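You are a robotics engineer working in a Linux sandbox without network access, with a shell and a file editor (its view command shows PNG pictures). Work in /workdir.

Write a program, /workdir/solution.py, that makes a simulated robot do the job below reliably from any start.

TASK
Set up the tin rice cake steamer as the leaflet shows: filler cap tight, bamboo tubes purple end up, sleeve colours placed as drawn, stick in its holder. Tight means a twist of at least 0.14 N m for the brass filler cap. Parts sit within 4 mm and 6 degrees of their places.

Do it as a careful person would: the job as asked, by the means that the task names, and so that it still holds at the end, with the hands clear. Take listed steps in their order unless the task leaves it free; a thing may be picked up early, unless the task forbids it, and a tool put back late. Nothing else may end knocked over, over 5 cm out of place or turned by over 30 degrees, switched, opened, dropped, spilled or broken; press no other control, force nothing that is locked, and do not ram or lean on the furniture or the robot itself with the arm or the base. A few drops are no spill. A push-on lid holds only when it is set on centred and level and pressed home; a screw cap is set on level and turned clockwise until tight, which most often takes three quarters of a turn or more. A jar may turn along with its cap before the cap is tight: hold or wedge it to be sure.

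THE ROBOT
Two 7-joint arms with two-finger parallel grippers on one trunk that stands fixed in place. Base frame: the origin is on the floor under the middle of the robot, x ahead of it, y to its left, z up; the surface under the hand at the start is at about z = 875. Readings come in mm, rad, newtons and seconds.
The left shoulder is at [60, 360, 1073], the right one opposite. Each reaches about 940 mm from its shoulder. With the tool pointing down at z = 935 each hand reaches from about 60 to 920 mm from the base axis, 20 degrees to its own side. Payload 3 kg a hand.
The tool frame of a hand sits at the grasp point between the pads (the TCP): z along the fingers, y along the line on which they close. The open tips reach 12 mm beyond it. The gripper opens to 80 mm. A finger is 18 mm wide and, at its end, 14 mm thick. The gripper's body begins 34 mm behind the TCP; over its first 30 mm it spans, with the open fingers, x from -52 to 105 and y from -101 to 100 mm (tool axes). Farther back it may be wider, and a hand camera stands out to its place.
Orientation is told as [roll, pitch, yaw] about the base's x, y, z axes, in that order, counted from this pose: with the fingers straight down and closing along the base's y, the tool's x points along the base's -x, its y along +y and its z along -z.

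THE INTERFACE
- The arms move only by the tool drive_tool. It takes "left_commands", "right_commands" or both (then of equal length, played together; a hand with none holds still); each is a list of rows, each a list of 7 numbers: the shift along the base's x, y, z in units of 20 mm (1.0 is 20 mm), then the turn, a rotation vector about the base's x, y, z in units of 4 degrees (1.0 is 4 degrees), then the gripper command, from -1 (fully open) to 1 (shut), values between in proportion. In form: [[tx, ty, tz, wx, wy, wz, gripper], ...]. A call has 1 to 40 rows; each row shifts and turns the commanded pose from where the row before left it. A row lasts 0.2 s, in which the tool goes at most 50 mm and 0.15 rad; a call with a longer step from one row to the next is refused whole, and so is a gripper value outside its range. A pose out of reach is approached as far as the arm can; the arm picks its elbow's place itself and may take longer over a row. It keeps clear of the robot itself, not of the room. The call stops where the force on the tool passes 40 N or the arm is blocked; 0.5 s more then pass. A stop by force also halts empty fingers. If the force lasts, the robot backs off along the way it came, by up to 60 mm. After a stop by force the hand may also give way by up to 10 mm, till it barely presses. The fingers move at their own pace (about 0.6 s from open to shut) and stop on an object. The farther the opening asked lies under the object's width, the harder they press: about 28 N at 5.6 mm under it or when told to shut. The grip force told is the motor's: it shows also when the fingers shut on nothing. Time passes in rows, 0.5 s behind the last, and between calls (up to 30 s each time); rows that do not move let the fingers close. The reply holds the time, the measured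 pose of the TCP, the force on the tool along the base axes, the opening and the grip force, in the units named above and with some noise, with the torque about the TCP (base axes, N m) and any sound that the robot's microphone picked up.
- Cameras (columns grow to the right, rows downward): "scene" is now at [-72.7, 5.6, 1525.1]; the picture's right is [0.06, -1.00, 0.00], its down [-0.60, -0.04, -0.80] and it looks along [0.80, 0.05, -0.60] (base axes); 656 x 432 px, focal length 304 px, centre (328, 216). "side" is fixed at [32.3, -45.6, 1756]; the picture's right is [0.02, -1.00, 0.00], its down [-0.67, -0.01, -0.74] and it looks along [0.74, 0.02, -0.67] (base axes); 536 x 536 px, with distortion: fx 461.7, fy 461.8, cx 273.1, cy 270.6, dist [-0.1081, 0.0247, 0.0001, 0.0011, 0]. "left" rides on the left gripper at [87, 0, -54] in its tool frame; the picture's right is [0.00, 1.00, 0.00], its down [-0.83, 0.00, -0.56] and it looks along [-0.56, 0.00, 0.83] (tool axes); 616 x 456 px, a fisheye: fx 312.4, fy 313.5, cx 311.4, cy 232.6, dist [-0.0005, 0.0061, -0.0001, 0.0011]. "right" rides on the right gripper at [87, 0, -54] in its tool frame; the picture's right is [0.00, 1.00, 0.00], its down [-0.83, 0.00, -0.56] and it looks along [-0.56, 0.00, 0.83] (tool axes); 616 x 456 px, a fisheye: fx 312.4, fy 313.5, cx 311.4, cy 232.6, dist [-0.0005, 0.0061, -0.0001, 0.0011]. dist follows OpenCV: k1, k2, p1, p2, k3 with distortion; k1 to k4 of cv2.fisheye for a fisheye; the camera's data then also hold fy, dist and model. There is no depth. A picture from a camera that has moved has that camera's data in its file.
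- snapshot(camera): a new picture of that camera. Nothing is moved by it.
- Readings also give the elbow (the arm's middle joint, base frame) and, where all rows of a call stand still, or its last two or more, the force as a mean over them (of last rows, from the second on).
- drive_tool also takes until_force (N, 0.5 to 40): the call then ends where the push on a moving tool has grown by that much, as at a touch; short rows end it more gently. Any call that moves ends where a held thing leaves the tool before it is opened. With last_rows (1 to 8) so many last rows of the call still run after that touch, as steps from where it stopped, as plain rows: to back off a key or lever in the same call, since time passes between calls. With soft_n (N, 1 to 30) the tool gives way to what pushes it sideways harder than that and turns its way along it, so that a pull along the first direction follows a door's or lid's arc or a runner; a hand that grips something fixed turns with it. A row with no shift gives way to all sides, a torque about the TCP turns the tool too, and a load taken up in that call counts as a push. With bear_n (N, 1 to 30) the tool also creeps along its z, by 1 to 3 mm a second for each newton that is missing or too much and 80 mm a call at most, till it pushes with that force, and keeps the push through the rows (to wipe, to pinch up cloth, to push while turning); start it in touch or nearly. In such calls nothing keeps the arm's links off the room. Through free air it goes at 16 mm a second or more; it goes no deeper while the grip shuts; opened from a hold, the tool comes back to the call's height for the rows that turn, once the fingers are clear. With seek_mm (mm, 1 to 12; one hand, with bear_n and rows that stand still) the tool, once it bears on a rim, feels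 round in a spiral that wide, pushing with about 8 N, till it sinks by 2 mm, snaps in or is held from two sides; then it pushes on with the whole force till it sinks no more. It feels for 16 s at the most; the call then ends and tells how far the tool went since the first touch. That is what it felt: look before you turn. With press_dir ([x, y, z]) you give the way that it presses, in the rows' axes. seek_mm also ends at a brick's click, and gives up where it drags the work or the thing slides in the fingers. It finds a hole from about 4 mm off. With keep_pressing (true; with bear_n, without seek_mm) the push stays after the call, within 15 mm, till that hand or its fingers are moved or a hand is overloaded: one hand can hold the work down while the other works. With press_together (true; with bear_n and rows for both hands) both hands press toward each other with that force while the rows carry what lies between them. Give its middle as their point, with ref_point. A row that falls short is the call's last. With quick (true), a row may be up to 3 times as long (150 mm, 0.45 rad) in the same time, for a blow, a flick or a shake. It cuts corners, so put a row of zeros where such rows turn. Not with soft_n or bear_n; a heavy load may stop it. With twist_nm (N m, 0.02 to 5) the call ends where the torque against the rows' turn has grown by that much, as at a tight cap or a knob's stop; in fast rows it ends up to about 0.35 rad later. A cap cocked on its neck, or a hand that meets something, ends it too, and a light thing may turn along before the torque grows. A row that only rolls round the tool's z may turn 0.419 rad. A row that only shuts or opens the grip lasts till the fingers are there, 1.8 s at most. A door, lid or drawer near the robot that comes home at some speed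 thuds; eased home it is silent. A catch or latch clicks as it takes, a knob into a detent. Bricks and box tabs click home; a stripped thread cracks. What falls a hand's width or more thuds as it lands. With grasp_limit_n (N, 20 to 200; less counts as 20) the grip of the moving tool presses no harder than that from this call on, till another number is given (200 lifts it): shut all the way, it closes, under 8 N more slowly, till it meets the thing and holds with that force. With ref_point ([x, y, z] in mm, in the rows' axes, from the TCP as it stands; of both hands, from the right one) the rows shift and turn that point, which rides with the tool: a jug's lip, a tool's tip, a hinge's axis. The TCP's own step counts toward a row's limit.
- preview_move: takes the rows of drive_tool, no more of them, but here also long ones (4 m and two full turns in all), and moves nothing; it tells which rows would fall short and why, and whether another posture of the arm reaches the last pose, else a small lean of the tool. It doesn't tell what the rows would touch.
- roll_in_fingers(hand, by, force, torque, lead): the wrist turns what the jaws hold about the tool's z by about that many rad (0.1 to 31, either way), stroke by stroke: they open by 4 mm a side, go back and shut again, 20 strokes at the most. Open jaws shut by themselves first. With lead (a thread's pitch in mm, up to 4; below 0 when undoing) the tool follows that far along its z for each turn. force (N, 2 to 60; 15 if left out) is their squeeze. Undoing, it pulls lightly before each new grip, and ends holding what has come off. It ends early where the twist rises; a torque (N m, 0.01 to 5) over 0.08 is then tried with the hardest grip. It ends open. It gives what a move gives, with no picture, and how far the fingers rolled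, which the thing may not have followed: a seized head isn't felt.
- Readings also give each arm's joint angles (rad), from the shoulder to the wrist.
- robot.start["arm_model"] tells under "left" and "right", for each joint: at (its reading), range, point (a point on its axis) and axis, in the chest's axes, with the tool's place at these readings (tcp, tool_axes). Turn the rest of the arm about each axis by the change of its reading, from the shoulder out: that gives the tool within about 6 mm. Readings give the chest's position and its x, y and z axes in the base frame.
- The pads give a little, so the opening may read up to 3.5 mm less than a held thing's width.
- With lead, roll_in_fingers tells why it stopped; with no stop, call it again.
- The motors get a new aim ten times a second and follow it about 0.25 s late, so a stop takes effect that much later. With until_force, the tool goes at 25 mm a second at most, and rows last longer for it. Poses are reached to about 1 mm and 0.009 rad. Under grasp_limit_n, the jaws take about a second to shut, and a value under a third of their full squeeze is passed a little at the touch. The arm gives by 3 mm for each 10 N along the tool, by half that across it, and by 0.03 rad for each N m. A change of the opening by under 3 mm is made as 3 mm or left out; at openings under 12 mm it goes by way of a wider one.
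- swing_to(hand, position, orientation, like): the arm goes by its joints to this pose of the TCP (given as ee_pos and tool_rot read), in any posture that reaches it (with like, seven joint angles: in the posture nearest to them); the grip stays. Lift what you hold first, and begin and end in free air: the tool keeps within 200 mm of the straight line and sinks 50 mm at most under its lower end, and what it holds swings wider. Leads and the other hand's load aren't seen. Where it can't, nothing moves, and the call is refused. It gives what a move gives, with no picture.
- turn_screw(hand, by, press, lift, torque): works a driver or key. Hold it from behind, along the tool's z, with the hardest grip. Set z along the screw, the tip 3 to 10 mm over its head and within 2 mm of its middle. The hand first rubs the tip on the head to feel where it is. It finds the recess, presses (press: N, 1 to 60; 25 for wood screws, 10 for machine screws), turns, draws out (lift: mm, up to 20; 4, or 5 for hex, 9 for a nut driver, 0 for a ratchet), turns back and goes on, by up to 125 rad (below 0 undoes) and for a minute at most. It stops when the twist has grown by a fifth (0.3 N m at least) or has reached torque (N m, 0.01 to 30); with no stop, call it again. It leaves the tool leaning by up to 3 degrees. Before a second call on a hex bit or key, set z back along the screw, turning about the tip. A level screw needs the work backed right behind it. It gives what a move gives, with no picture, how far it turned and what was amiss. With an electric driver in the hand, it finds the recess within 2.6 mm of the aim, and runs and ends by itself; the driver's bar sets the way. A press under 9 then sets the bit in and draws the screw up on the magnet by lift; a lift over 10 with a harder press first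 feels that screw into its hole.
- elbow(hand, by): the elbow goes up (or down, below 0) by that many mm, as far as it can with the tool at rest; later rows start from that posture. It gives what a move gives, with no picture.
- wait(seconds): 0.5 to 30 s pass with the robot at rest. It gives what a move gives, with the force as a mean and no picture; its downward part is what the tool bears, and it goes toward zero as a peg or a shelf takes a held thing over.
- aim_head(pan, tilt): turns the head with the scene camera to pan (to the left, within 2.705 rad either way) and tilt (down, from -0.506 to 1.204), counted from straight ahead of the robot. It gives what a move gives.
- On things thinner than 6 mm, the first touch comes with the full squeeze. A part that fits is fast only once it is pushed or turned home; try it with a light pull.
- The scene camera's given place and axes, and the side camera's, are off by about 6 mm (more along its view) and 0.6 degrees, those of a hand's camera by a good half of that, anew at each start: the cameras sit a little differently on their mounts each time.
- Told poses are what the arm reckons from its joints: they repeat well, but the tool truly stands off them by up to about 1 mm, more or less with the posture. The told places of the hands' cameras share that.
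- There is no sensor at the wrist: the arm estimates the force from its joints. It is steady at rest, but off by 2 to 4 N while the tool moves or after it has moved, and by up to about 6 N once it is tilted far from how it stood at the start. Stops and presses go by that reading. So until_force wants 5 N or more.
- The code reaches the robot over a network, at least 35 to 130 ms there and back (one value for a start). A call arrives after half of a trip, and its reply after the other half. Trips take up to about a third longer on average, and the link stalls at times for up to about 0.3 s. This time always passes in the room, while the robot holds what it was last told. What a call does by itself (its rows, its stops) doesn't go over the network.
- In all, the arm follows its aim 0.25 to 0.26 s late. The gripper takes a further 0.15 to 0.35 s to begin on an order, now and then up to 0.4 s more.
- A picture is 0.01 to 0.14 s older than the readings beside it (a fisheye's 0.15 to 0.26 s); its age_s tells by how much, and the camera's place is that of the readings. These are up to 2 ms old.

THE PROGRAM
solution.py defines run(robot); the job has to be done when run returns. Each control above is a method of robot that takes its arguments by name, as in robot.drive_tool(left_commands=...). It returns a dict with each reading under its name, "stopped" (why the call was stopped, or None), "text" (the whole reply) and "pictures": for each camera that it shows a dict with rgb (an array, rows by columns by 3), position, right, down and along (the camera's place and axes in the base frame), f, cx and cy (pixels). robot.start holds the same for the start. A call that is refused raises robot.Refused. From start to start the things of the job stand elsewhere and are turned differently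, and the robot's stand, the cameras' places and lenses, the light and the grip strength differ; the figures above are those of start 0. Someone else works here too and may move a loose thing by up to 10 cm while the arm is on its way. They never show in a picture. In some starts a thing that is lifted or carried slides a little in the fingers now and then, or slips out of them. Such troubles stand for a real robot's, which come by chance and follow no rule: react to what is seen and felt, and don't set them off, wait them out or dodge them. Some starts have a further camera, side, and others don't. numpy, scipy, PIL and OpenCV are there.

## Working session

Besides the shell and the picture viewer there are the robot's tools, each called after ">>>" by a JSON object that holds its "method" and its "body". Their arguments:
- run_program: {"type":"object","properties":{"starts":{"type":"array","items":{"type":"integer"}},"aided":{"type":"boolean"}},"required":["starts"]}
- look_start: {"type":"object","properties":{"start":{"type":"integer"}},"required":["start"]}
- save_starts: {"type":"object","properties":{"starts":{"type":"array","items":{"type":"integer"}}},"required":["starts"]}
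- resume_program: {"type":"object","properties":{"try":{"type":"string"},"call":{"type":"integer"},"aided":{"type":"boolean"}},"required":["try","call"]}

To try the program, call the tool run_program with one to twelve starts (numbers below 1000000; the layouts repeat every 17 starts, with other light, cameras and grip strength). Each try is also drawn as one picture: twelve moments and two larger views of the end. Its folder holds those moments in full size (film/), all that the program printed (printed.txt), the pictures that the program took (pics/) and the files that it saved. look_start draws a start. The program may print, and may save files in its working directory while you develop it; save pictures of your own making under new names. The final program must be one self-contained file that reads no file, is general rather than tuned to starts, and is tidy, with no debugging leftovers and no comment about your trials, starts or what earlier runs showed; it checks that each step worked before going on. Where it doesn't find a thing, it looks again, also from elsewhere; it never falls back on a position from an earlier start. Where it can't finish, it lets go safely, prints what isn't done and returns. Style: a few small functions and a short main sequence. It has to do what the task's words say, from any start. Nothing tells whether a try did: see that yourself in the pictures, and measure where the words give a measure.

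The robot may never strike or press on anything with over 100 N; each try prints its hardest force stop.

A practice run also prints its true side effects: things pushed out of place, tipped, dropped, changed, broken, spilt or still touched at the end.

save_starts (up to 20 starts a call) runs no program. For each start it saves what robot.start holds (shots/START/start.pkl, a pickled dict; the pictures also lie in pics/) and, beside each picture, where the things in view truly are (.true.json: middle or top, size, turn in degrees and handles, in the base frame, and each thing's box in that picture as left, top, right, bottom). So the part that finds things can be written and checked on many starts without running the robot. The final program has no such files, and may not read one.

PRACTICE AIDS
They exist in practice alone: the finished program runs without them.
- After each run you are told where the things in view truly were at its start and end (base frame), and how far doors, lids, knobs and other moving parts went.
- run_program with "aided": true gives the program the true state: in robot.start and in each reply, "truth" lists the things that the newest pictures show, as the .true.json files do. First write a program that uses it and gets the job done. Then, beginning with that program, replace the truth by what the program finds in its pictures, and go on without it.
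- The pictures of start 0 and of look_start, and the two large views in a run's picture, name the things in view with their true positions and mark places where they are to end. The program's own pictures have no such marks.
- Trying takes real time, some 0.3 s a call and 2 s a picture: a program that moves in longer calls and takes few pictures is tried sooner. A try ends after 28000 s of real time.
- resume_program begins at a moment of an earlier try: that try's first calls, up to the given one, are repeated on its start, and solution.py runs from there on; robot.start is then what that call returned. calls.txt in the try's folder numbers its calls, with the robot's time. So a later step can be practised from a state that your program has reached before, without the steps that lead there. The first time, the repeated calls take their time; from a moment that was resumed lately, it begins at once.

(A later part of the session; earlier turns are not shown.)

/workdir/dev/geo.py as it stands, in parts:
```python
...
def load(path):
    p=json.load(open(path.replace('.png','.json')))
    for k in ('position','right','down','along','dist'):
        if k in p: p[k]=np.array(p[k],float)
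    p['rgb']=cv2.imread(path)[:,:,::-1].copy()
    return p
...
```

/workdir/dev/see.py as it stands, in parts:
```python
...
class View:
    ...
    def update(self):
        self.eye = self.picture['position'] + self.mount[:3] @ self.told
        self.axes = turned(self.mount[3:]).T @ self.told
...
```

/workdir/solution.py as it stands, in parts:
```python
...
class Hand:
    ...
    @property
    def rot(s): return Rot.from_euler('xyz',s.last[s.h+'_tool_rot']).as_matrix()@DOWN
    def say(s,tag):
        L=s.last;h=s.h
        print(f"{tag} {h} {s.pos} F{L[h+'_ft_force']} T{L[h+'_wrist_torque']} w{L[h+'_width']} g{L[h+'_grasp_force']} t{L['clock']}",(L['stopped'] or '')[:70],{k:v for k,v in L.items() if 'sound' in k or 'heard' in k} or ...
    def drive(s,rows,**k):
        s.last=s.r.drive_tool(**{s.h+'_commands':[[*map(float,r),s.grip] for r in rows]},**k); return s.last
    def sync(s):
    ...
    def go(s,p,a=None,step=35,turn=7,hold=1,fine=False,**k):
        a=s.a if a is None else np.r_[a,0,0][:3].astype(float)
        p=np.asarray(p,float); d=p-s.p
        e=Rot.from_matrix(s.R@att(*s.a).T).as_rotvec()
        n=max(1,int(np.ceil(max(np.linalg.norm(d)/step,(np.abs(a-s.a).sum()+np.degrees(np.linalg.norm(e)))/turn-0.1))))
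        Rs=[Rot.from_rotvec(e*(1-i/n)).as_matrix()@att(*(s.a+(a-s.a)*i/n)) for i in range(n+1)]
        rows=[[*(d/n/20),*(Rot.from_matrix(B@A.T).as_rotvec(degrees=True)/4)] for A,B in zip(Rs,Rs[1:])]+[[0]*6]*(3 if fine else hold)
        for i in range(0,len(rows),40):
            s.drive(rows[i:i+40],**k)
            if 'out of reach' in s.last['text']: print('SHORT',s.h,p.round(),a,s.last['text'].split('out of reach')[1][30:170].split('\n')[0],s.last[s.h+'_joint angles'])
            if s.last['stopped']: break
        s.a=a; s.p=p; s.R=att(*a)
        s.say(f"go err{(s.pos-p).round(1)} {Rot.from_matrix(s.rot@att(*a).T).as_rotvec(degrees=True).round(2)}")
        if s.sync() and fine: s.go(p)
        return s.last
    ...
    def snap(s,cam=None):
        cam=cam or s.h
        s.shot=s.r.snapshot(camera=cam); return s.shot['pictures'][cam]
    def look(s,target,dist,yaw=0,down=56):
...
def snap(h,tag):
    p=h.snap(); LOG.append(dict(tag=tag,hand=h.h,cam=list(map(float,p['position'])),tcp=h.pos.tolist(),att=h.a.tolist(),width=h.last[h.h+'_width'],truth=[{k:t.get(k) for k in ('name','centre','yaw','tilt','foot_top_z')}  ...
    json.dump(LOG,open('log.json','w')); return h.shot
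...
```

View /tmp/v.png

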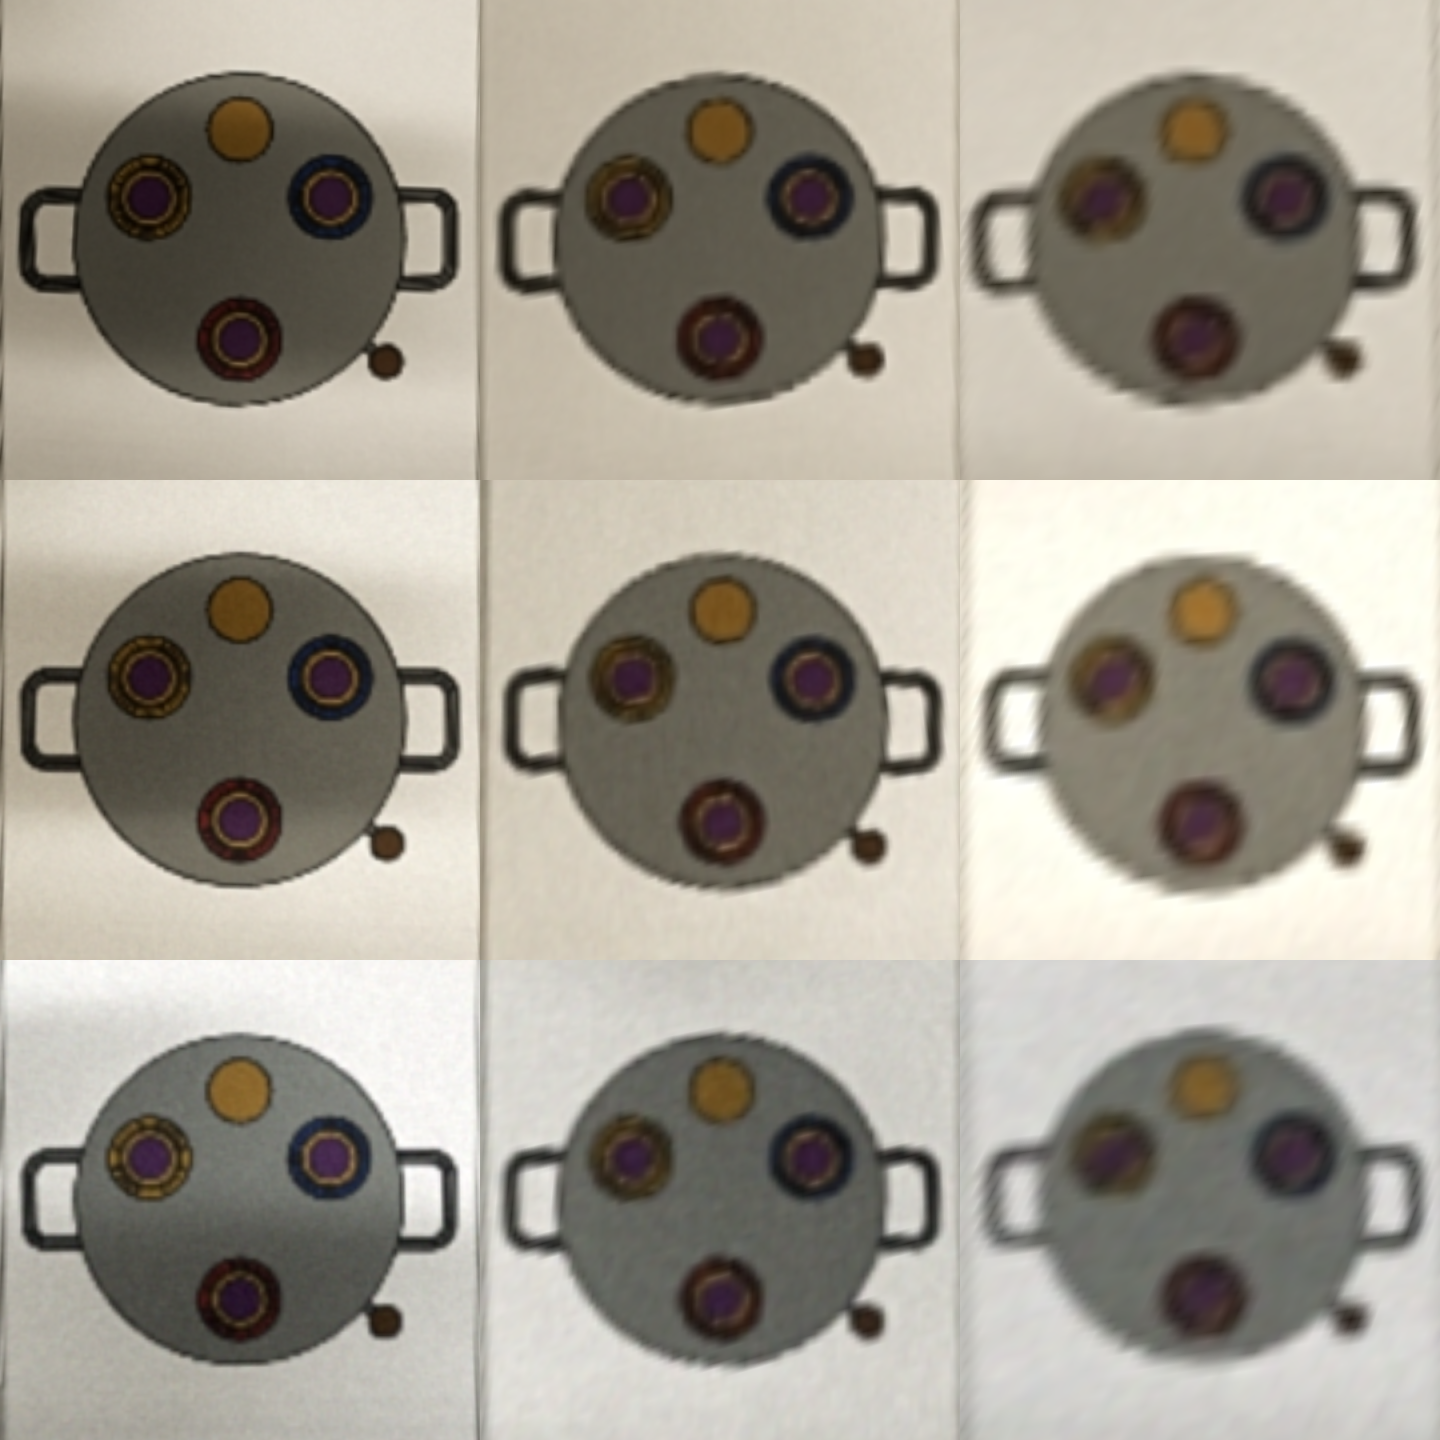

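```bash
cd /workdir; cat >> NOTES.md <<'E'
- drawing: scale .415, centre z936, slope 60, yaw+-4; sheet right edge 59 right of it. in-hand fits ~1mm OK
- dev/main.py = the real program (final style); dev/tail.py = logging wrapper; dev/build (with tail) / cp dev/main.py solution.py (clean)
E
cat > dev/main.py <<'E'
"""Set up the rice cake steamer as its leaflet shows: lid, filler cap, tubes, sleeves, stick.

Parts are found by matching models made of circles and cylinders to the hand cameras' pictures.
The right hand passes parts to the left one by way of the spot that the lid leaves free on the tray.
Lengths are in mm and angles in degrees. A hand's attitude is its (heading, forward lean).
"""
from dataclasses import dataclass, replace
from itertools import product

import cv2
import numpy as np
from numpy.linalg import norm
from scipy.spatial.transform import Rotation

UP, FLAT = np.array([0., 0., 1.]), np.array([1., 1., 0.])
COUNTER, TRAY = 875, 881
TRIES = 8


class Mishap(Exception):
    """Something did not go as planned; the step may be tried again."""


def polar(radius, angle):
    angle = np.radians(angle)
    return radius * np.stack([np.cos(angle), np.sin(angle), 0 * angle], -1)


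def turned(vector):
    return Rotation.from_rotvec(np.asarray(vector, float), degrees=True).as_matrix()


def turn_between(old, new):
    return Rotation.from_matrix(new @ old.T).as_rotvec(degrees=True)


def bearing(vector):
    return np.degrees(np.arctan2(vector[1], vector[0]))


def wrapped(angle):
    return (angle + 180) % 360 - 180


def unit(vectors):
    return vectors / (norm(vectors, axis=-1, keepdims=True) + 1e-12)


def grid(radius, step):
    line = np.arange(-(radius // step), radius // step + 1) * step
    return np.array([(x, y, 0.) for x in line for y in line])


def box(*sides, step):
    lines = [np.linspace(low, high, int((high - low) / step) + 2) for low, high in sides]
    return np.array(list(product(*lines)))


# ---------------------------------------------------------------- the parts

@dataclass(eq=False)
class Shape:
    """A part in its own frame: the origin is the middle of its foot, z points up along it."""
    solids: list = ()       # cylinders: x, y, radius, bottom, top, radius of the bore
    rings: list = ()        # circles that show as edges: x, y, radius, z
    paint: list = ()        # circles that show in a colour: x, y, radius, z, colour
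    bulk: list = ()         # more cylinders, only to keep clear of
    matt: bool = True       # whether the sides of the cylinders show as edges
    keyed: bool = False     # whether its heading matters
    least: float = .42      # the likeness from which it counts as seen
    grip: tuple = ()        # height of the grip, width there, leans of the hand


SOCKETS = [polar(50, angle)[:2] for angle in (65, -65, 180)]
PIPE_AT, HOLDER_AT = polar(55, 0)[:2], polar(96.5, -130)[:2]
SCALE = .415                # of the leaflet's view from above

BOILER = Shape([(0, 0, 79.5, 0, 105, 77.5), (*PIPE_AT, 8.7, 20, 118, 0), (*HOLDER_AT, 8.2, 25, 83, 0)],
               [(0, 0, 76.7, 105.8), (0, 0, 79.9, 105), (*PIPE_AT, 5.5, 120), (*HOLDER_AT, 5.7, 84)],
               [(0, 0, 76, 85, 'tin'), (*PIPE_AT, 3, 105, 'warm')],
               [(0, y, 30, 0, 93, 0) for y in (-90, 90)], keyed=True)
PIPE = Shape([(0, 0, 8.7, -11, -3, 0)], [(0, 0, 5.5, 0)], [(0, 0, 7, -2, 'warm')])
HOLDER = Shape([(0, 0, 8.2, -59, -1, 0)], [(0, 0, 5.7, 0)], [(0, 0, 2, 0, 'dark')], matt=False)
LID = Shape([(0, 0, 82.6, 8.5, 10, 0)] + [(*at, 19, 10, 34, 18) for at in SOCKETS],
            [(0, 0, 82.6, 10.1), (*PIPE_AT, 9.9, 10.3)]
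            + [(*at, *ring) for at in SOCKETS for ring in ((15.9, 32.3), (19.2, 33.3), (4.7, 10.6))],
            [(0, 0, 74, 10, 'tin')], [(0, 0, 77, 0, 10, 0)], matt=False, keyed=True, grip=(26, 39, (10, 20)))
CAP = Shape([(0, 0, 15.9, 1, 31, 0)], [(0, 0, 15.5, 31.8), (0, 0, 15.7, .8)], [(0, 0, 10, 32, 'brass')],
            grip=(27, 31, (12, 0, 24, 36)))
TUBE = Shape([(0, 0, 15, 2, 148, 11)], [(0, 0, 13.7, 150.1), (0, 0, 11, 150.2), (0, 0, 14.8, 1)],
             [(0, 0, 5, 145, 'purple'), (0, 0, 12.5, 148, 'warm'), (0, 0, 8, 60, 'warm')], grip=(132, 30, (20, 30)))
SLEEVES = {colour: Shape([(0, 0, 20.5, 1, 70, 18.5)],
                         [(0, 0, 20.4, 69.8), (0, 0, 15.7, 68.5), (0, 0, 20.5, 61), (0, 0, 20.8, 9.7), (0, 0, 20.4, .8)],
                         [(0, 0, 18.8, 68, colour)], grip=(64, 40, (20, 30))) for colour in ('red', 'blue', 'yellow')}
STICK = Shape([(0, 0, 4, 2, 139, 0), (0, 0, 7.8, 142, 174, 0)], [(0, 0, 7.2, 174.9), (0, 0, 7.4, 141), (0, 0, 3.6, .5)],
              [(0, 0, 3, 146, 'brown'), (0, 0, 3, 172, 'warm'), (0, 0, 1, 110, 'warm')], least=.3, grip=(159, 15, (28, 38)))
LEAFLET = Shape([], [(0, 0, 34.5, 0), (*SCALE * PIPE_AT, 6.7, 0)] + [(*SCALE * at, 8.7, 0) for at in SOCKETS],
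                [(*SCALE * PIPE_AT, 3, 0, 'warm')] + [(*SCALE * at, 1.5, 0, 'purple') for at in SOCKETS],
                [(x, y, 35, -120, 0, 0) for x in range(-40, 215, 35) for y in range(-30, 200, 55)], least=.3)
TUBES = ['left tube', 'right tube', 'front tube']
SHAPES = {'boiler': BOILER, 'leaflet': LEAFLET, 'pipe': PIPE, 'holder': HOLDER, 'lid': LID, **dict.fromkeys(TUBES, TUBE),
          **{colour + ' sleeve': shape for colour, shape in SLEEVES.items()}, 'cap': CAP, 'stick': STICK}
PARTS = [name for name, shape in SHAPES.items() if shape.grip]

# The least and the most hue, saturation and brightness; white has the brightness 1.
COLOURS = {'tin': ((-30, 0, 0), (330, .3, 9)), 'dark': ((-30, 0, 0), (330, 1, .35)), 'warm': ((20, .35, 0), (50, 1, 9)),
           'brass': ((32, .62, .12), (50, 1, 9)), 'brown': ((18, .4, 0), (40, 1, .4)),
           'purple': ((255, .22, 0), (330, 1, 9)), 'yellow': ((33, .4, 0), (55, 1, 9)),
           'red': ((-25, .25, 0), (15, 1, 9)), 'blue': ((200, .2, 0), (250, 1, 9))}

# How freely a fit may shift a thing along x, y and z and turn it about them.
LEVEL, LOOSE, HELD = (5, 5, .3, 0, 0, 3), (5, 5, 2, .7, .7, 3), (2, 2, 3, .7, .7, 2)


class Thing:
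    """A shape at a place."""

    def __init__(self, shape, at, axes=np.eye(3)):
        self.shape, self.at, self.axes = shape, np.array(at, float), axes

    @property
    def heading(self):
        return bearing(self.axes[:, 0])

    @property
    def tilt(self):
        return np.degrees(np.arccos(np.clip(self.axes[2, 2], -1, 1)))

    def point(self, local):
        return self.at + np.asarray(local, float) @ self.axes.T

    def local(self, points):
        return (points - self.at) @ self.axes

    def distance(self, points):
        x, y, radius, bottom, top, _ = np.array([*self.shape.solids, *self.shape.bulk]).T
        u, v, w = self.local(points).T[..., None]
        return np.maximum(np.hypot(u - x, v - y) - radius, np.maximum(w - top, bottom - w)).min()

    def hides(self, points, eye):
        """Tell for each point whether this thing is in its way to the eye."""
        points = self.local(points)
        rays, hidden = unit(self.local(eye) - points) + 1e-9, np.zeros(len(points), bool)
        for x, y, radius, bottom, top, bore in self.shape.solids:
            off, flat = points[:, :2] - (x, y), (rays[:, :2] ** 2).sum(1)
            nearest = -(off * rays[:, :2]).sum(1) / flat
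            miss = (off ** 2).sum(1) - flat * nearest ** 2
            half = np.sqrt(np.maximum((radius - .4) ** 2 - miss, 0) / flat)
            ends = np.sort((np.array([[bottom + .3], [top - .3]]) - points[:, 2]) / rays[:, 2], 0)
            enters, leaves = np.maximum(nearest - half, ends[0]).clip(0), np.minimum(nearest + half, ends[1])
            hidden |= (enters < leaves) & (miss + flat * np.maximum(nearest - enters, leaves - nearest) ** 2 > bore ** 2)
        return hidden

    def outline(self, eye, others=(), gap=2.5):
        """Give points on the edges that the eye can see, and the way that the edge runs at each."""
        points, ways = [], []
        for x, y, radius, z in self.shape.rings:
            angles = np.linspace(0, 360, int(25 * radius ** .5 / gap), endpoint=False)
            points.append((x, y, z) + polar(radius, angles))
            ways.append(polar(1, angles + 90))
        for (x, y, radius, bottom, top, _), side in product(self.shape.solids if self.shape.matt else (), (-1, 1)):
            sight = self.local(eye)[:2] - (x, y)
            if norm(sight) > radius:
                heights = np.arange(bottom + 2, top - 1, 1.5 * gap)[:, None]
                angle = bearing(sight) + side * np.degrees(np.arccos(radius / norm(sight)))
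                points.append((x, y, 0) + polar(radius, angle) + heights * UP)
                ways.append(0 * heights + UP)
        points, ways = self.point(np.vstack(points)), np.vstack(ways) @ self.axes.T
        seen = ~np.any([thing.hides(points, eye) for thing in (self, *others)], 0)
        return points[seen], ways[seen]


# ---------------------------------------------------------------- seeing

def sample(image, pixels):
    return cv2.remap(image, pixels.astype(np.float32), None, cv2.INTER_LINEAR)


class View:
    """A hand camera's picture. mount is the shift and turn by which the camera sits off its told place."""

    def __init__(self, picture, mount):
        self.picture, self.mount = picture, mount
        self.told = Rotation.from_matrix([picture[axis] for axis in ('right', 'down', 'along')]).as_matrix()
        rgb = picture['rgb'].astype(np.float32)
        white = rgb[rgb.min(2) >= np.percentile(rgb.min(2), 70)].mean(0)
        self.rgb = cv2.GaussianBlur(rgb / white, (0, 0), .7)
        across, down = (cv2.Sobel(self.rgb, -1, *order, scale=1 / 8) for order in ((1, 0), (0, 1)))
        grain = np.dstack([(across ** 2 - down ** 2).sum(2), 2 * (across * down).sum(2)])
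        self.grain = cv2.GaussianBlur(grain / ((across ** 2 + down ** 2).sum(2, keepdims=True) + .02 ** 2), (0, 0), 1)
        hsv = cv2.cvtColor(self.rgb, cv2.COLOR_RGB2HSV)
        hsv[..., 0] = (hsv[..., 0] + 30) % 360 - 30
        self.masks = {colour: cv2.inRange(hsv, *bounds) for colour, bounds in COLOURS.items()}

    @property
    def eye(self):
        return self.picture['position'] + self.mount[:3] @ self.told

    def project(self, points):
        lens, ahead = self.picture, (points - self.eye) @ (self.told.T @ turned(self.mount[3:]))
        aside = np.hypot(ahead[..., 0], ahead[..., 1]) + 1e-9
        angle = np.arctan2(aside, ahead[..., 2])
        scale = angle * np.polyval([*lens['dist'][::-1], 1], angle ** 2) / aside
        return ahead[..., :2] * scale[..., None] * (lens['f'], lens['fy']) + (lens['cx'], lens['cy'])

    def shows(self, pixels):
        return ((pixels > 4) & (pixels < np.array(self.rgb.shape[1::-1]) - 5)).all(-1)

    def normals(self, points, ways):
        return unit(self.project(points + .1 * ways) - self.project(points))[:, ::-1] * (1, -1)

    def edges(self, pixels, normals, reach):
        """Tell how far along each normal the best edge lies, and how plain it is."""
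        steps = np.arange(-reach - .5, reach + .6, .5)
        line = sample(self.rgb, pixels[:, None] + steps[:, None] * normals[:, None])
        slope, steps = norm(line[:, 2:] - line[:, :-2], axis=2), steps[2:-2]
        before, here, after = slope[:, :-2], slope[:, 1:-1], slope[:, 2:]
        peaks = (here > before) * (here >= after) * np.sqrt(here) * np.exp(-(steps / reach) ** 2)
        best = np.arange(len(pixels)), peaks.argmax(1)
        shift = steps[best[1]] + .25 * (before - after)[best] / np.minimum((before - 2 * here + after)[best], -1e-9)
        found = (peaks[best] > 0) & self.shows(pixels)
        return found * shift, found * here[best] ** 2 / (here[best] ** 2 + .04 ** 2)

    def misfit(self, thing, others, reach):
        """Give for each point of the outline: how it follows the thing and the mount, its miss, its weight."""
        points, ways = thing.outline(self.eye, others)
        if not len(points):
            return np.zeros((0, 14))
        pixels, normals = self.project(points), self.normals(points, ways)
        slope = np.stack([((self.project(points + step) - pixels) * normals).sum(1) * 10 for step in .1 * np.eye(3)], 1)
        return np.column_stack([slope, np.radians(np.cross(points - thing.at, slope)), -slope @ self.told.T,
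                                -np.radians(np.cross(points - self.eye, slope)) @ self.told.T,
                                *self.edges(pixels, normals, reach)])

    def likeness(self, thing, others=(), shifts=np.zeros((1, 3))):
        """Rate, up to 1, how well edges and colours agree with the thing at each of the shifts."""
        points, ways = thing.outline(self.eye, others, gap=4)
        if not len(points):
            return np.zeros(len(shifts))
        x, y = self.normals(points, ways).T
        score = (sample(self.grain, self.project(points + shifts[:, None])) * np.c_[x * x - y * y, 2 * x * y]).sum((1, 2))
        score /= max(len(points), .4 * len(thing.outline(self.eye, gap=4)[0]) if others else 0)
        for x, y, radius, z, colour in thing.shape.paint:
            if colour != 'purple' or unit(thing.local(self.eye) - (x, y, z))[2] > .3:
                points = thing.point((x, y, z) + polar(radius, np.arange(0, 360, 30))) + shifts[:, None]
                score *= np.minimum(1, .2 + sample(self.masks[colour], self.project(points)).mean(1) / 200)
        return score


def fit(views, thing, give, others=(), reaches=(6, 4, 3, 2.5, 2.5), mount_give=(0,) * 6):
    """Move the thing, and with mount_give the camera too, till its outline lies on the pictures' edges."""
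    give, total = np.r_[give, mount_give], np.zeros(12)
    for reach in reaches:
        table = np.vstack([view.misfit(thing, others, reach) for view in views])
        rows, misses, step = table[:, :12] * give, table[:, 12], np.zeros(12)
        for scale in np.linspace(1, .25, 6) * reach:
            weighted = rows.T * table[:, 13] / (2 + 2 * ((misses - rows @ step) / scale) ** 2) ** 2
            step = np.linalg.solve(weighted @ rows + np.eye(12), weighted @ misses - total)
        total += step
        step *= give
        thing.at, thing.axes = thing.at + step[:3], turned(step[3:6]) @ thing.axes
        views[0].mount += step[6:]


def detect(views, shape, around, radius, turns, give, others=()):
    """Find a shape within a radius of a point, turned in one of the given ways, or give None."""
    shifts, guesses, found = grid(min(radius, 25), 2), [], []
    for cell, axes in product(around + grid(radius + 24, 50), turns):
        thing = Thing(shape, cell, axes)
        if views[0].shows(views[0].project(thing.point(UP * shape.rings[0][3]))):
            scores = views[0].likeness(thing, others if radius <= 25 else (), shifts)
            guesses.append((scores.max(), Thing(shape, cell + shifts[scores.argmax()], axes)))
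    for _, thing in sorted(guesses, key=lambda guess: -guess[0])[:12]:
        if all(norm(thing.at - other.at) > 20 for other in others if other.shape is shape):
            fit(views, thing, give, others)
            found.append((np.mean([view.likeness(thing, others) for view in views]), thing))
    score, thing = max(found, key=lambda guess: guess[0], default=(0, None))
    return thing if score >= shape.least else None


def discover(views, shape, around, others):
    """Find a shape anywhere near a point, at its height, or give None."""
    if shape is LEAFLET:
        turns = [turned(UP * heading) @ turned((0, -60, 0)) for heading in (-12, 0, 12)]
        return detect(views, shape, around, 300, turns, (5, 5, 3, 3, 3, 3))
    if not shape.keyed:
        return detect(views, shape, around, 300, [np.eye(3)], LOOSE, others)
    rim = replace(shape, solids=shape.solids[:1], rings=shape.rings[:1], paint=shape.paint[:1])
    rim = detect(views, rim, around, 300, [np.eye(3)], LOOSE)
    return rim and detect(views, shape, rim.at, 3, [turned(UP * heading) for heading in range(0, 360, 5)], LOOSE)


# ---------------------------------------------------------------- moving

DOWN = np.diag([-1., 1., -1.])
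CAMERA, GAZE = np.array([87., 0., -54.]), unit(np.array([-.4, 0., 1.]))
BODY = np.vstack([box((-32, 32), (-102, 102), (-90, -34), step=14), box((32, 105), (-16, 16), (-75, -34), step=14),
                  box((-55, 55), (-55, 55), (-260, -100), step=40)])
FINGER = np.vstack([box((-9, 9), (0, 14), (-8, 12), step=10), box((-10, 10), (8, 26), (-34, -18), step=10)])
STRETCH = 700               # of the arm from its shoulder, less the wrist's offset


def tool_axes(attitude):
    return turned(UP * attitude[0]) @ turned((0, -attitude[1], 0)) @ DOWN


class Hand:
    """An arm with its gripper and camera. at, attitude and axes are its commanded pose."""

    def __init__(self, robot, side):
        self.robot, self.side, self.reply = robot, side, robot.start
        outward = 1 if side == 'left' else -1
        self.shoulder = np.array(robot.start['chest position']) + (60, 360 * outward, 0)
        self.home = np.array([520., 380 * outward, 1210])
        self.mount, self.attitude, self.opening = np.zeros(6), np.zeros(2), 80
        self.load = self.hold = self.origin = None
        self.take_pose()

    def read(self, name):
        return np.array(self.reply[f'{self.side}_{name}'], float)

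    def take_pose(self):
        self.at = self.read('ee_pos')
        self.axes = Rotation.from_euler('xyz', self.read('tool_rot')).as_matrix() @ DOWN
        heading = self.attitude[0] + wrapped(bearing(self.axes[:, 1]) - 90 - self.attitude[0])
        self.attitude = np.array([heading, bearing((-self.axes[2, 2], self.axes[:, 2] @ polar(1, heading)))])

    def commands(self, rows):
        return {self.side + '_commands': [[*map(float, row), 1 - self.opening / 40] for row in rows]}

    def plan(self, to, attitude, step=35, turn=7):
        askew, swing = turn_between(tool_axes(self.attitude), self.axes), attitude - self.attitude
        shares = np.linspace(0, 1, int(max(norm(to - self.at) / step, (abs(swing).sum() + norm(askew)) / turn)) + 2)
        axes = [turned(askew * (1 - share)) @ tool_axes(self.attitude + share * swing) for share in shares]
        return [[*(to - self.at) * shares[1] / 20, *turn_between(old, new) / 4] for old, new in zip(axes, axes[1:])]

    def move(self, to, attitude=None, step=35, turn=7, rest=3, **guard):
        """Go straight to a pose. With a guard, tell whether a touch ended the move."""
        attitude = self.attitude if attitude is None else np.array(attitude, float)
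        rows = self.plan(to, attitude, step, turn) + [[0] * 6] * rest
        for first in range(0, len(rows), 40):
            self.reply = self.robot.drive_tool(**self.commands(rows[first:first + 40]), **guard)
            if self.reply['stopped']:
                break
        stopped, short = self.reply['stopped'], 'out of reach' in self.reply['text'] and norm(self.read('ee_pos') - to) > 2
        self.at, self.attitude, self.axes = np.array(to, float), attitude, tool_axes(attitude)
        if stopped or short or norm(self.read('ee_pos') - to) > 1.6:
            self.take_pose()
        if self.load:
            self.load.at, self.load.axes = self.at + self.axes @ self.hold.at, self.axes @ self.hold.axes
            if 'left the tool' in (stopped or '') or self.read('width') < self.load.shape.grip[1] - 6:
                self.load = None
                raise Mishap('it slipped out of the fingers')
        if (stopped and not guard) or (short and not stopped):
            raise Mishap(f'the {self.side} arm did not get through')
        return bool(stopped)

    def open(self, opening):
        self.opening, self.load = opening, None
        self.reply = self.robot.drive_tool(**self.commands([[0] * 6]))

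    def grip(self, width):
        self.open(0)
        if abs(self.read('width') - width) > 4:
            self.open(width + 14)
            raise Mishap('the fingers missed it')

    def carry(self, thing):
        """Note how a thing sits in the fingers."""
        self.load, self.hold = thing, Thing(thing.shape, (thing.at - self.at) @ self.axes, self.axes.T @ thing.axes)

    def look(self):
        return View(self.robot.snapshot(camera=self.side)['pictures'][self.side], self.mount)

    def stretch(self, at, attitude):
        along = tool_axes(attitude)[:, 2]
        wrist = at - 207 * along - self.shoulder
        return np.hypot(wrist @ along, norm(np.cross(wrist, along)) - 88)

    def reaches(self, high, low, attitude):
        rows = self.plan(high, np.array(attitude, float), 80, 15) + [[*(low - high) / 20, 0, 0, 0]]
        return 'fall short' not in self.robot.preview_move(**self.commands(rows))['text']

    def room(self, at, attitude, things, opening=None):
        """Tell how far the hand would be from the things and the tray; with no opening given, its load too."""
        finger = FINGER + (0, (opening or self.read('width')) / 2, 0)
        points = [BODY, finger, finger * (1, -1, 1)]
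        if self.load and not opening:
            points += [self.hold.point((x, y, z) + polar(radius, np.arange(0, 360, 30)))
                       for x, y, radius, bottom, top, _ in (*self.load.shape.solids, *self.load.shape.bulk) for z in (bottom, top)]
        points = at + np.vstack(points) @ tool_axes(attitude).T
        return min([points[:, 2].min() - TRAY] + [thing.distance(points) for thing in things])


# ---------------------------------------------------------------- the job

class Job:
    """What is known of the counter, and the moves that build the steamer on it."""

    def __init__(self, robot):
        self.robot, self.left, self.right = robot, Hand(robot, 'left'), Hand(robot, 'right')
        self.things, self.fitted, self.spare = {}, [], None
        self.seats = {'lid': ('boiler', (0, 0, 98)), 'pipe': ('lid', (*PIPE_AT, 22)), 'holder': ('lid', (*HOLDER_AT, -14)),
                      'cap': ('pipe', (0, 0, -5)), 'stick': ('holder', (0, 0, -60)),
                      **{tube: ('lid', (*at, 10)) for tube, at in zip(TUBES, SOCKETS)}}

    def others(self, *names):
        return [thing for name, thing in self.things.items() if name not in names]

    def seat(self, name):
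        base, place = self.seats[name]
        return Thing(SHAPES[name], self.things[base].point(place), turned(UP * self.things[base].heading))

    # -- getting about

    def travel(self, hand, to, attitude, alone=True):
        """Go to a pose by the lowest clear way, after the other hand has made room."""
        if alone:
            self.park(self.right if hand is self.left else self.left)
        things = [thing for thing in self.things.values() if thing is not hand.load]
        for height in np.arange(min(hand.at[2], to[2]), 1300, 10):
            start, end = (at * FLAT + UP * max(at[2], height) for at in (hand.at, to))
            if all(hand.room(start + share * (end - start), hand.attitude + share * (attitude - hand.attitude), things) > 10
                   for share in np.linspace(0, 1, 16)):
                break
        if start[2] > hand.at[2] + 1:
            hand.move(start, step=25, rest=1)
        if end[2] > to[2] + 1:
            hand.move(end, attitude, rest=1)
        hand.move(to, attitude)

    def park(self, hand):
        if norm(hand.at - hand.home) > 5:
            self.travel(hand, hand.home, (0, 0), alone=False)

    def choose(self, hand, options, rise, things, opening):
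        """Pick from poses, the better first, one with room for the open hand and in reach from above."""
        def merit(option):
            at, attitude = option
            stretch = max(hand.stretch(at, attitude), hand.stretch(at + rise * UP, attitude))
            return min(hand.room(at, attitude, things, opening), 12) + min(0, STRETCH - stretch)

        ranked = sorted(((merit(option) - .05 * rank, *option) for rank, option in enumerate(options)), key=lambda o: -o[0])
        for _, at, attitude in ranked[:12]:
            if hand.room(at, attitude, things, opening) > 1 and hand.reaches(at + rise * UP, at, attitude):
                return at, attitude
        raise Mishap(f'there is no room for the {hand.side} hand')

    def look_at(self, hand, point, heading, distance, lean=0):
        for farther, more in product((0, 40, 80), (0, 10, 20, 30)):
            attitude = (heading, lean + more)
            to = point - tool_axes(attitude) @ (CAMERA + (distance + farther) * GAZE)
            if hand.stretch(to, attitude) < STRETCH and hand.room(to, attitude, self.others(), 80) > 20:
                self.travel(hand, to, attitude)
                hand.open(80)
                return hand.look()
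        raise Mishap(f'the {hand.side} hand cannot look there')

    # -- finding things

    def search(self, hand, names, around):
        """Look for things from one pair of lookouts after another, till all are found."""
        missing = list(names)
        for offset, heading in ((0, 0), (-100, 30), (100, -30), (0, 60), (0, -60)):
            middle = around * FLAT + (0, offset, TRAY)
            views = [self.look_at(hand, middle + polar(side, heading + 90), heading, 410) for side in (-50, 50)]
            for name in list(missing):
                height = {'boiler': COUNTER, 'leaflet': 936}.get(name, TRAY)
                thing = discover(views, SHAPES[name], middle * FLAT + height * UP, self.others(*missing))
                if thing:
                    self.things[name] = thing
                    missing.remove(name)
            if not missing:
                return
        raise Mishap('cannot find the ' + ', '.join(missing))

    def sight(self, views, name, radius, give, near=None):
        """Find a thing again near its known place, and tell whether it is there."""
        near = near or self.things[name]
        others = self.others(name, 'boiler')
        thing = detect(views, near.shape, near.at, radius, [near.axes], give, others)
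        if thing:
            self.things[name] = thing
        return bool(thing)

    def calibrate(self, hand):
        """Learn how the camera sits on the hand, from views of the lid all round, near and far."""
        lid = self.things['lid']
        ahead = bearing(lid.at - hand.shoulder)
        views = [self.look_at(hand, lid.at, ahead + side, distance)
                 for side, distance in ((55, 270), (0, 360), (-55, 270), (-20, 170))]
        lid.at[2], lid.axes = TRAY, turned(UP * lid.heading)
        fit(views, lid, (30, 30, .3, 0, 0, 10), self.others('lid'), (14, 12, 10, 8, 6, 6, 4, 3, 2.5, 2.5), (3, 3, 3, .35, .35, .35))
        if min(view.likeness(lid) for view in views) < LID.least:
            hand.mount[:] = 0
            raise Mishap('the views of the lid do not agree')

    def survey(self):
        self.search(self.left, ['boiler', 'leaflet'], np.array([700, 280, 0]))
        self.search(self.right, PARTS, np.array([700, -180, 0]))
        self.calibrate(self.right)
        self.calibrate(self.left)
        tubes = sorted((self.things[name] for name in TUBES), key=lambda tube: -tube.at[1])
        self.things.update(zip(TUBES, tubes))
        self.things['rack'] = Thing(Shape([(*thing.at[:2], 30, 0, 28, 0) for thing in (*tubes, self.things['stick'])]), TRAY * UP)
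        self.spare = self.things['lid'].at.copy()

    def read_leaflet(self):
        """Read from the view from above which sleeve goes on which tube."""
        view = self.look_at(self.left, self.things['leaflet'].at, 0, 170, lean=20)
        if not self.sight([view], 'leaflet', 20, (5, 5, 5, 3, 3, 3)):
            raise Mishap('cannot make out the drawing')
        colours = []
        for at in SOCKETS:
            ring = view.project(self.things['leaflet'].point((*SCALE * at, 0) + polar(7.4, np.arange(0, 360, 10))))
            hue = cv2.cvtColor(sample(view.rgb, ring[None]).mean(1, keepdims=True), cv2.COLOR_RGB2HSV)[0, 0, 0]
            colours.append(min(SLEEVES, key=lambda colour: abs(wrapped(hue - np.mean(COLOURS[colour], 0)[0]))))
        if len(set(colours)) < len(SOCKETS):
            raise Mishap('cannot make out the colours')
        self.seats.update({colour + ' sleeve': (tube, (0, 0, 24)) for colour, tube in zip(colours, TUBES)})

    def refresh(self):
        """Check that the loose parts are where they were, and search for those that are not."""
        loose = [name for name in PARTS if name not in self.fitted]
        view = self.look_at(self.right, np.mean([self.things[name].at for name in loose], 0) * FLAT + TRAY * UP, 0, 400)
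        gone = [name for name in loose if not self.sight([view], name, 14, LOOSE)]
        for name in gone:
            at = self.things[name].at
            self.search(self.left if at[1] > self.spare[1] + 60 else self.right, [name], at)

    def measure_boiler(self):
        views = [self.look_at(self.left, self.things['boiler'].at + 100 * UP, heading, 270) for heading in (30, -70)]
        self.things['boiler'].at[2], self.things['boiler'].axes = COUNTER, turned(UP * self.things['boiler'].heading)
        if not self.sight(views, 'boiler', 14, LEVEL):
            self.search(self.left, ['boiler'], self.things['boiler'].at)
            raise Mishap('the boiler has moved')

    def in_place(self, name):
        """Look whether a part sits in its place."""
        view = self.look_at(self.left, self.things['boiler'].at + 130 * UP, 0, 290, lean=12)
        before, seat = self.things[name], self.seat(name)
        if self.sight([view], name, 10, LOOSE, seat):
            thing = self.things[name]
            askew = abs(wrapped(thing.heading - seat.heading)) * thing.shape.keyed
            if norm((thing.at - seat.at) * FLAT) < 4 and abs(thing.at[2] - seat.at[2]) < 3 and max(thing.tilt, askew) < 5:
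                return True
        self.things[name] = before
        return False

    # -- handling things

    def grips(self, hand, thing):
        """List the poses in which the hand may take a thing, the better first."""
        height, _, leans = thing.shape.grip
        if thing.shape is LID:
            return [(thing.point((*at, height)), (wrapped(thing.heading + bearing(at) + side), lean))
                    for lean in leans for at, side in ((SOCKETS[2], 90), (SOCKETS[2], -90))]
        at = thing.point(height * UP)
        return [(at, (bearing(at - hand.shoulder) + side, lean)) for lean in leans for side in sorted(range(-110, 111, 10), key=abs)]

    def check_load(self, hand, view):
        """See how the load sits in the fingers, and tell how far it has slid out since it was gripped."""
        thing = hand.load
        slides = np.arange(-32, 8)[:, None] * thing.axes[:, 2]
        thing.at = thing.at + slides[view.likeness(thing, shifts=slides).argmax()]
        fit([view], thing, HELD, reaches=(8, 6, 4, 3, 2.5, 2.5))
        hand.carry(thing)
        if thing.local(hand.at)[2] > thing.shape.grip[0] + 8:
            raise Mishap('it has slid too far in the fingers')

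    def pick(self, hand, name):
        thing = self.things[name]
        width = thing.shape.grip[1]
        at, attitude = self.choose(hand, self.grips(hand, thing), 60, self.others(name), width + 14)
        place = thing.local(at)
        hand.open(width + 14)
        self.travel(hand, at + 55 * UP, attitude)
        if not self.sight([hand.look()], name, 14, LOOSE):
            raise Mishap('it is no longer there')
        turn = wrapped(self.things[name].heading - thing.heading) * thing.shape.keyed
        thing = self.things[name]
        hand.move(thing.point(place) + 35 * UP, (attitude[0] + turn, attitude[1]))
        if hand.move(thing.point(place), step=8, until_force=8):
            raise Mishap('the fingers met something')
        hand.grip(width)
        hand.carry(thing)
        hand.origin = thing.at * FLAT + TRAY * UP, hand.attitude
        hand.move(hand.at + 45 * UP, step=15)
        self.check_load(hand, hand.look())

    def upright(self, hand, at, heading):
        """Give the pose of the hand at a heading in which its load stands upright at a point."""
        attitude = (heading, bearing((-hand.hold.axes[2, 2], -hand.hold.axes[0, 2])))
        return at - tool_axes(attitude) @ hand.hold.at, attitude

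    def stances(self, hand, at):
        ahead = bearing(at - hand.shoulder)
        return [self.upright(hand, at, ahead + side) for side in sorted(range(-110, 111, 10), key=abs)]

    def release(self, hand):
        hand.open(hand.load.shape.grip[1] + 12)
        hand.move(hand.at + 60 * UP, step=15, rest=1)

    def put_down(self, hand, at, attitude):
        self.travel(hand, at + 30 * UP, attitude)
        hand.move(at - 18 * UP, step=3, until_force=6)
        self.release(hand)

    def pass_over(self, name):
        """Stand a part on a free spot that both hands reach."""
        self.pick(self.right, name)
        others = self.others(name)
        spot = max(self.spare + (-25, 15, 0) + grid(30, 15),
                   key=lambda at: min(60, *(thing.distance(at[None] + 20 * UP) for thing in others)) - .01 * norm(at - self.spare - (-30, 20, 0)))
        self.put_down(self.right, *self.choose(self.right, self.stances(self.right, spot), 50, others, SHAPES[name].grip[1] + 12))

    def insert(self, hand, name):
        """Lower the load into its place, after a look at both from the side; on a miss, try a little off."""
        base, thing = self.seats[name][0], hand.load
        depth = {'lid': 24, 'cap': 5, 'stick': 60, **dict.fromkeys(TUBES, 24)}.get(name, 126)
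        stay = 38 * UP * name.endswith('sleeve')
        seat = self.seat(name)
        options = self.stances(hand, seat.at + stay)
        if thing.shape.keyed:
            options = [self.upright(hand, seat.at, hand.attitude[0] + wrapped(seat.heading - thing.heading))]
        heading = self.choose(hand, options, depth - stay[2] + 12, self.others(name, base), thing.shape.grip[1] + 12)[1][0]
        above = (depth + 12) * UP
        for nudge in (0 * UP, *(polar(1.8, angle) for angle in (0, 180, 90, 270))):
            aside = min((polar(50, heading + side) for side in (-90, 90)), key=lambda way: way @ (seat.at - hand.shoulder))
            self.travel(hand, *self.upright(hand, seat.at + above + aside, heading))
            view = hand.look()
            self.check_load(hand, view)
            if thing.shape.keyed:
                heading = hand.attitude[0] + wrapped(seat.heading - thing.heading)
            elif not self.sight([view], base, 8, LEVEL if SHAPES[base] is not TUBE else LOOSE):
                raise Mishap(f'the {base} is not where it was')
            seat = self.seat(name)
            mouth = seat.at + depth * self.things[base].axes[:, 2] + nudge
            hand.move(*self.upright(hand, mouth + 10 * UP, heading))
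            goal = hand.at - (10 + depth) * UP + stay
            hand.move(goal - 6 * UP * (not stay.any()), step=3, until_force=9 if name == 'lid' else 6)
            if hand.at[2] < goal[2] + min(7, depth / 2):
                return self.release(hand)
            hand.move(self.upright(hand, mouth + 12 * UP, heading)[0], step=10)
        raise Mishap('it does not go in')

    def clear_hands(self):
        """Put back what is held, let go and lift the hands."""
        self.robot.wait(seconds=1.5)
        for hand in (self.left, self.right):
            try:
                if hand.load:
                    spot, attitude = hand.origin
                    self.put_down(hand, *self.upright(hand, spot, attitude[0]))
            except Mishap as mishap:
                print('While putting it back:', mishap)
            hand.open(max(hand.opening, min(80, hand.read('width') + 12)))
            if hand.at[2] < 1160:
                hand.move(hand.at + 50 * UP, step=10, until_force=15)

    # -- the steps

    def install(self, name):
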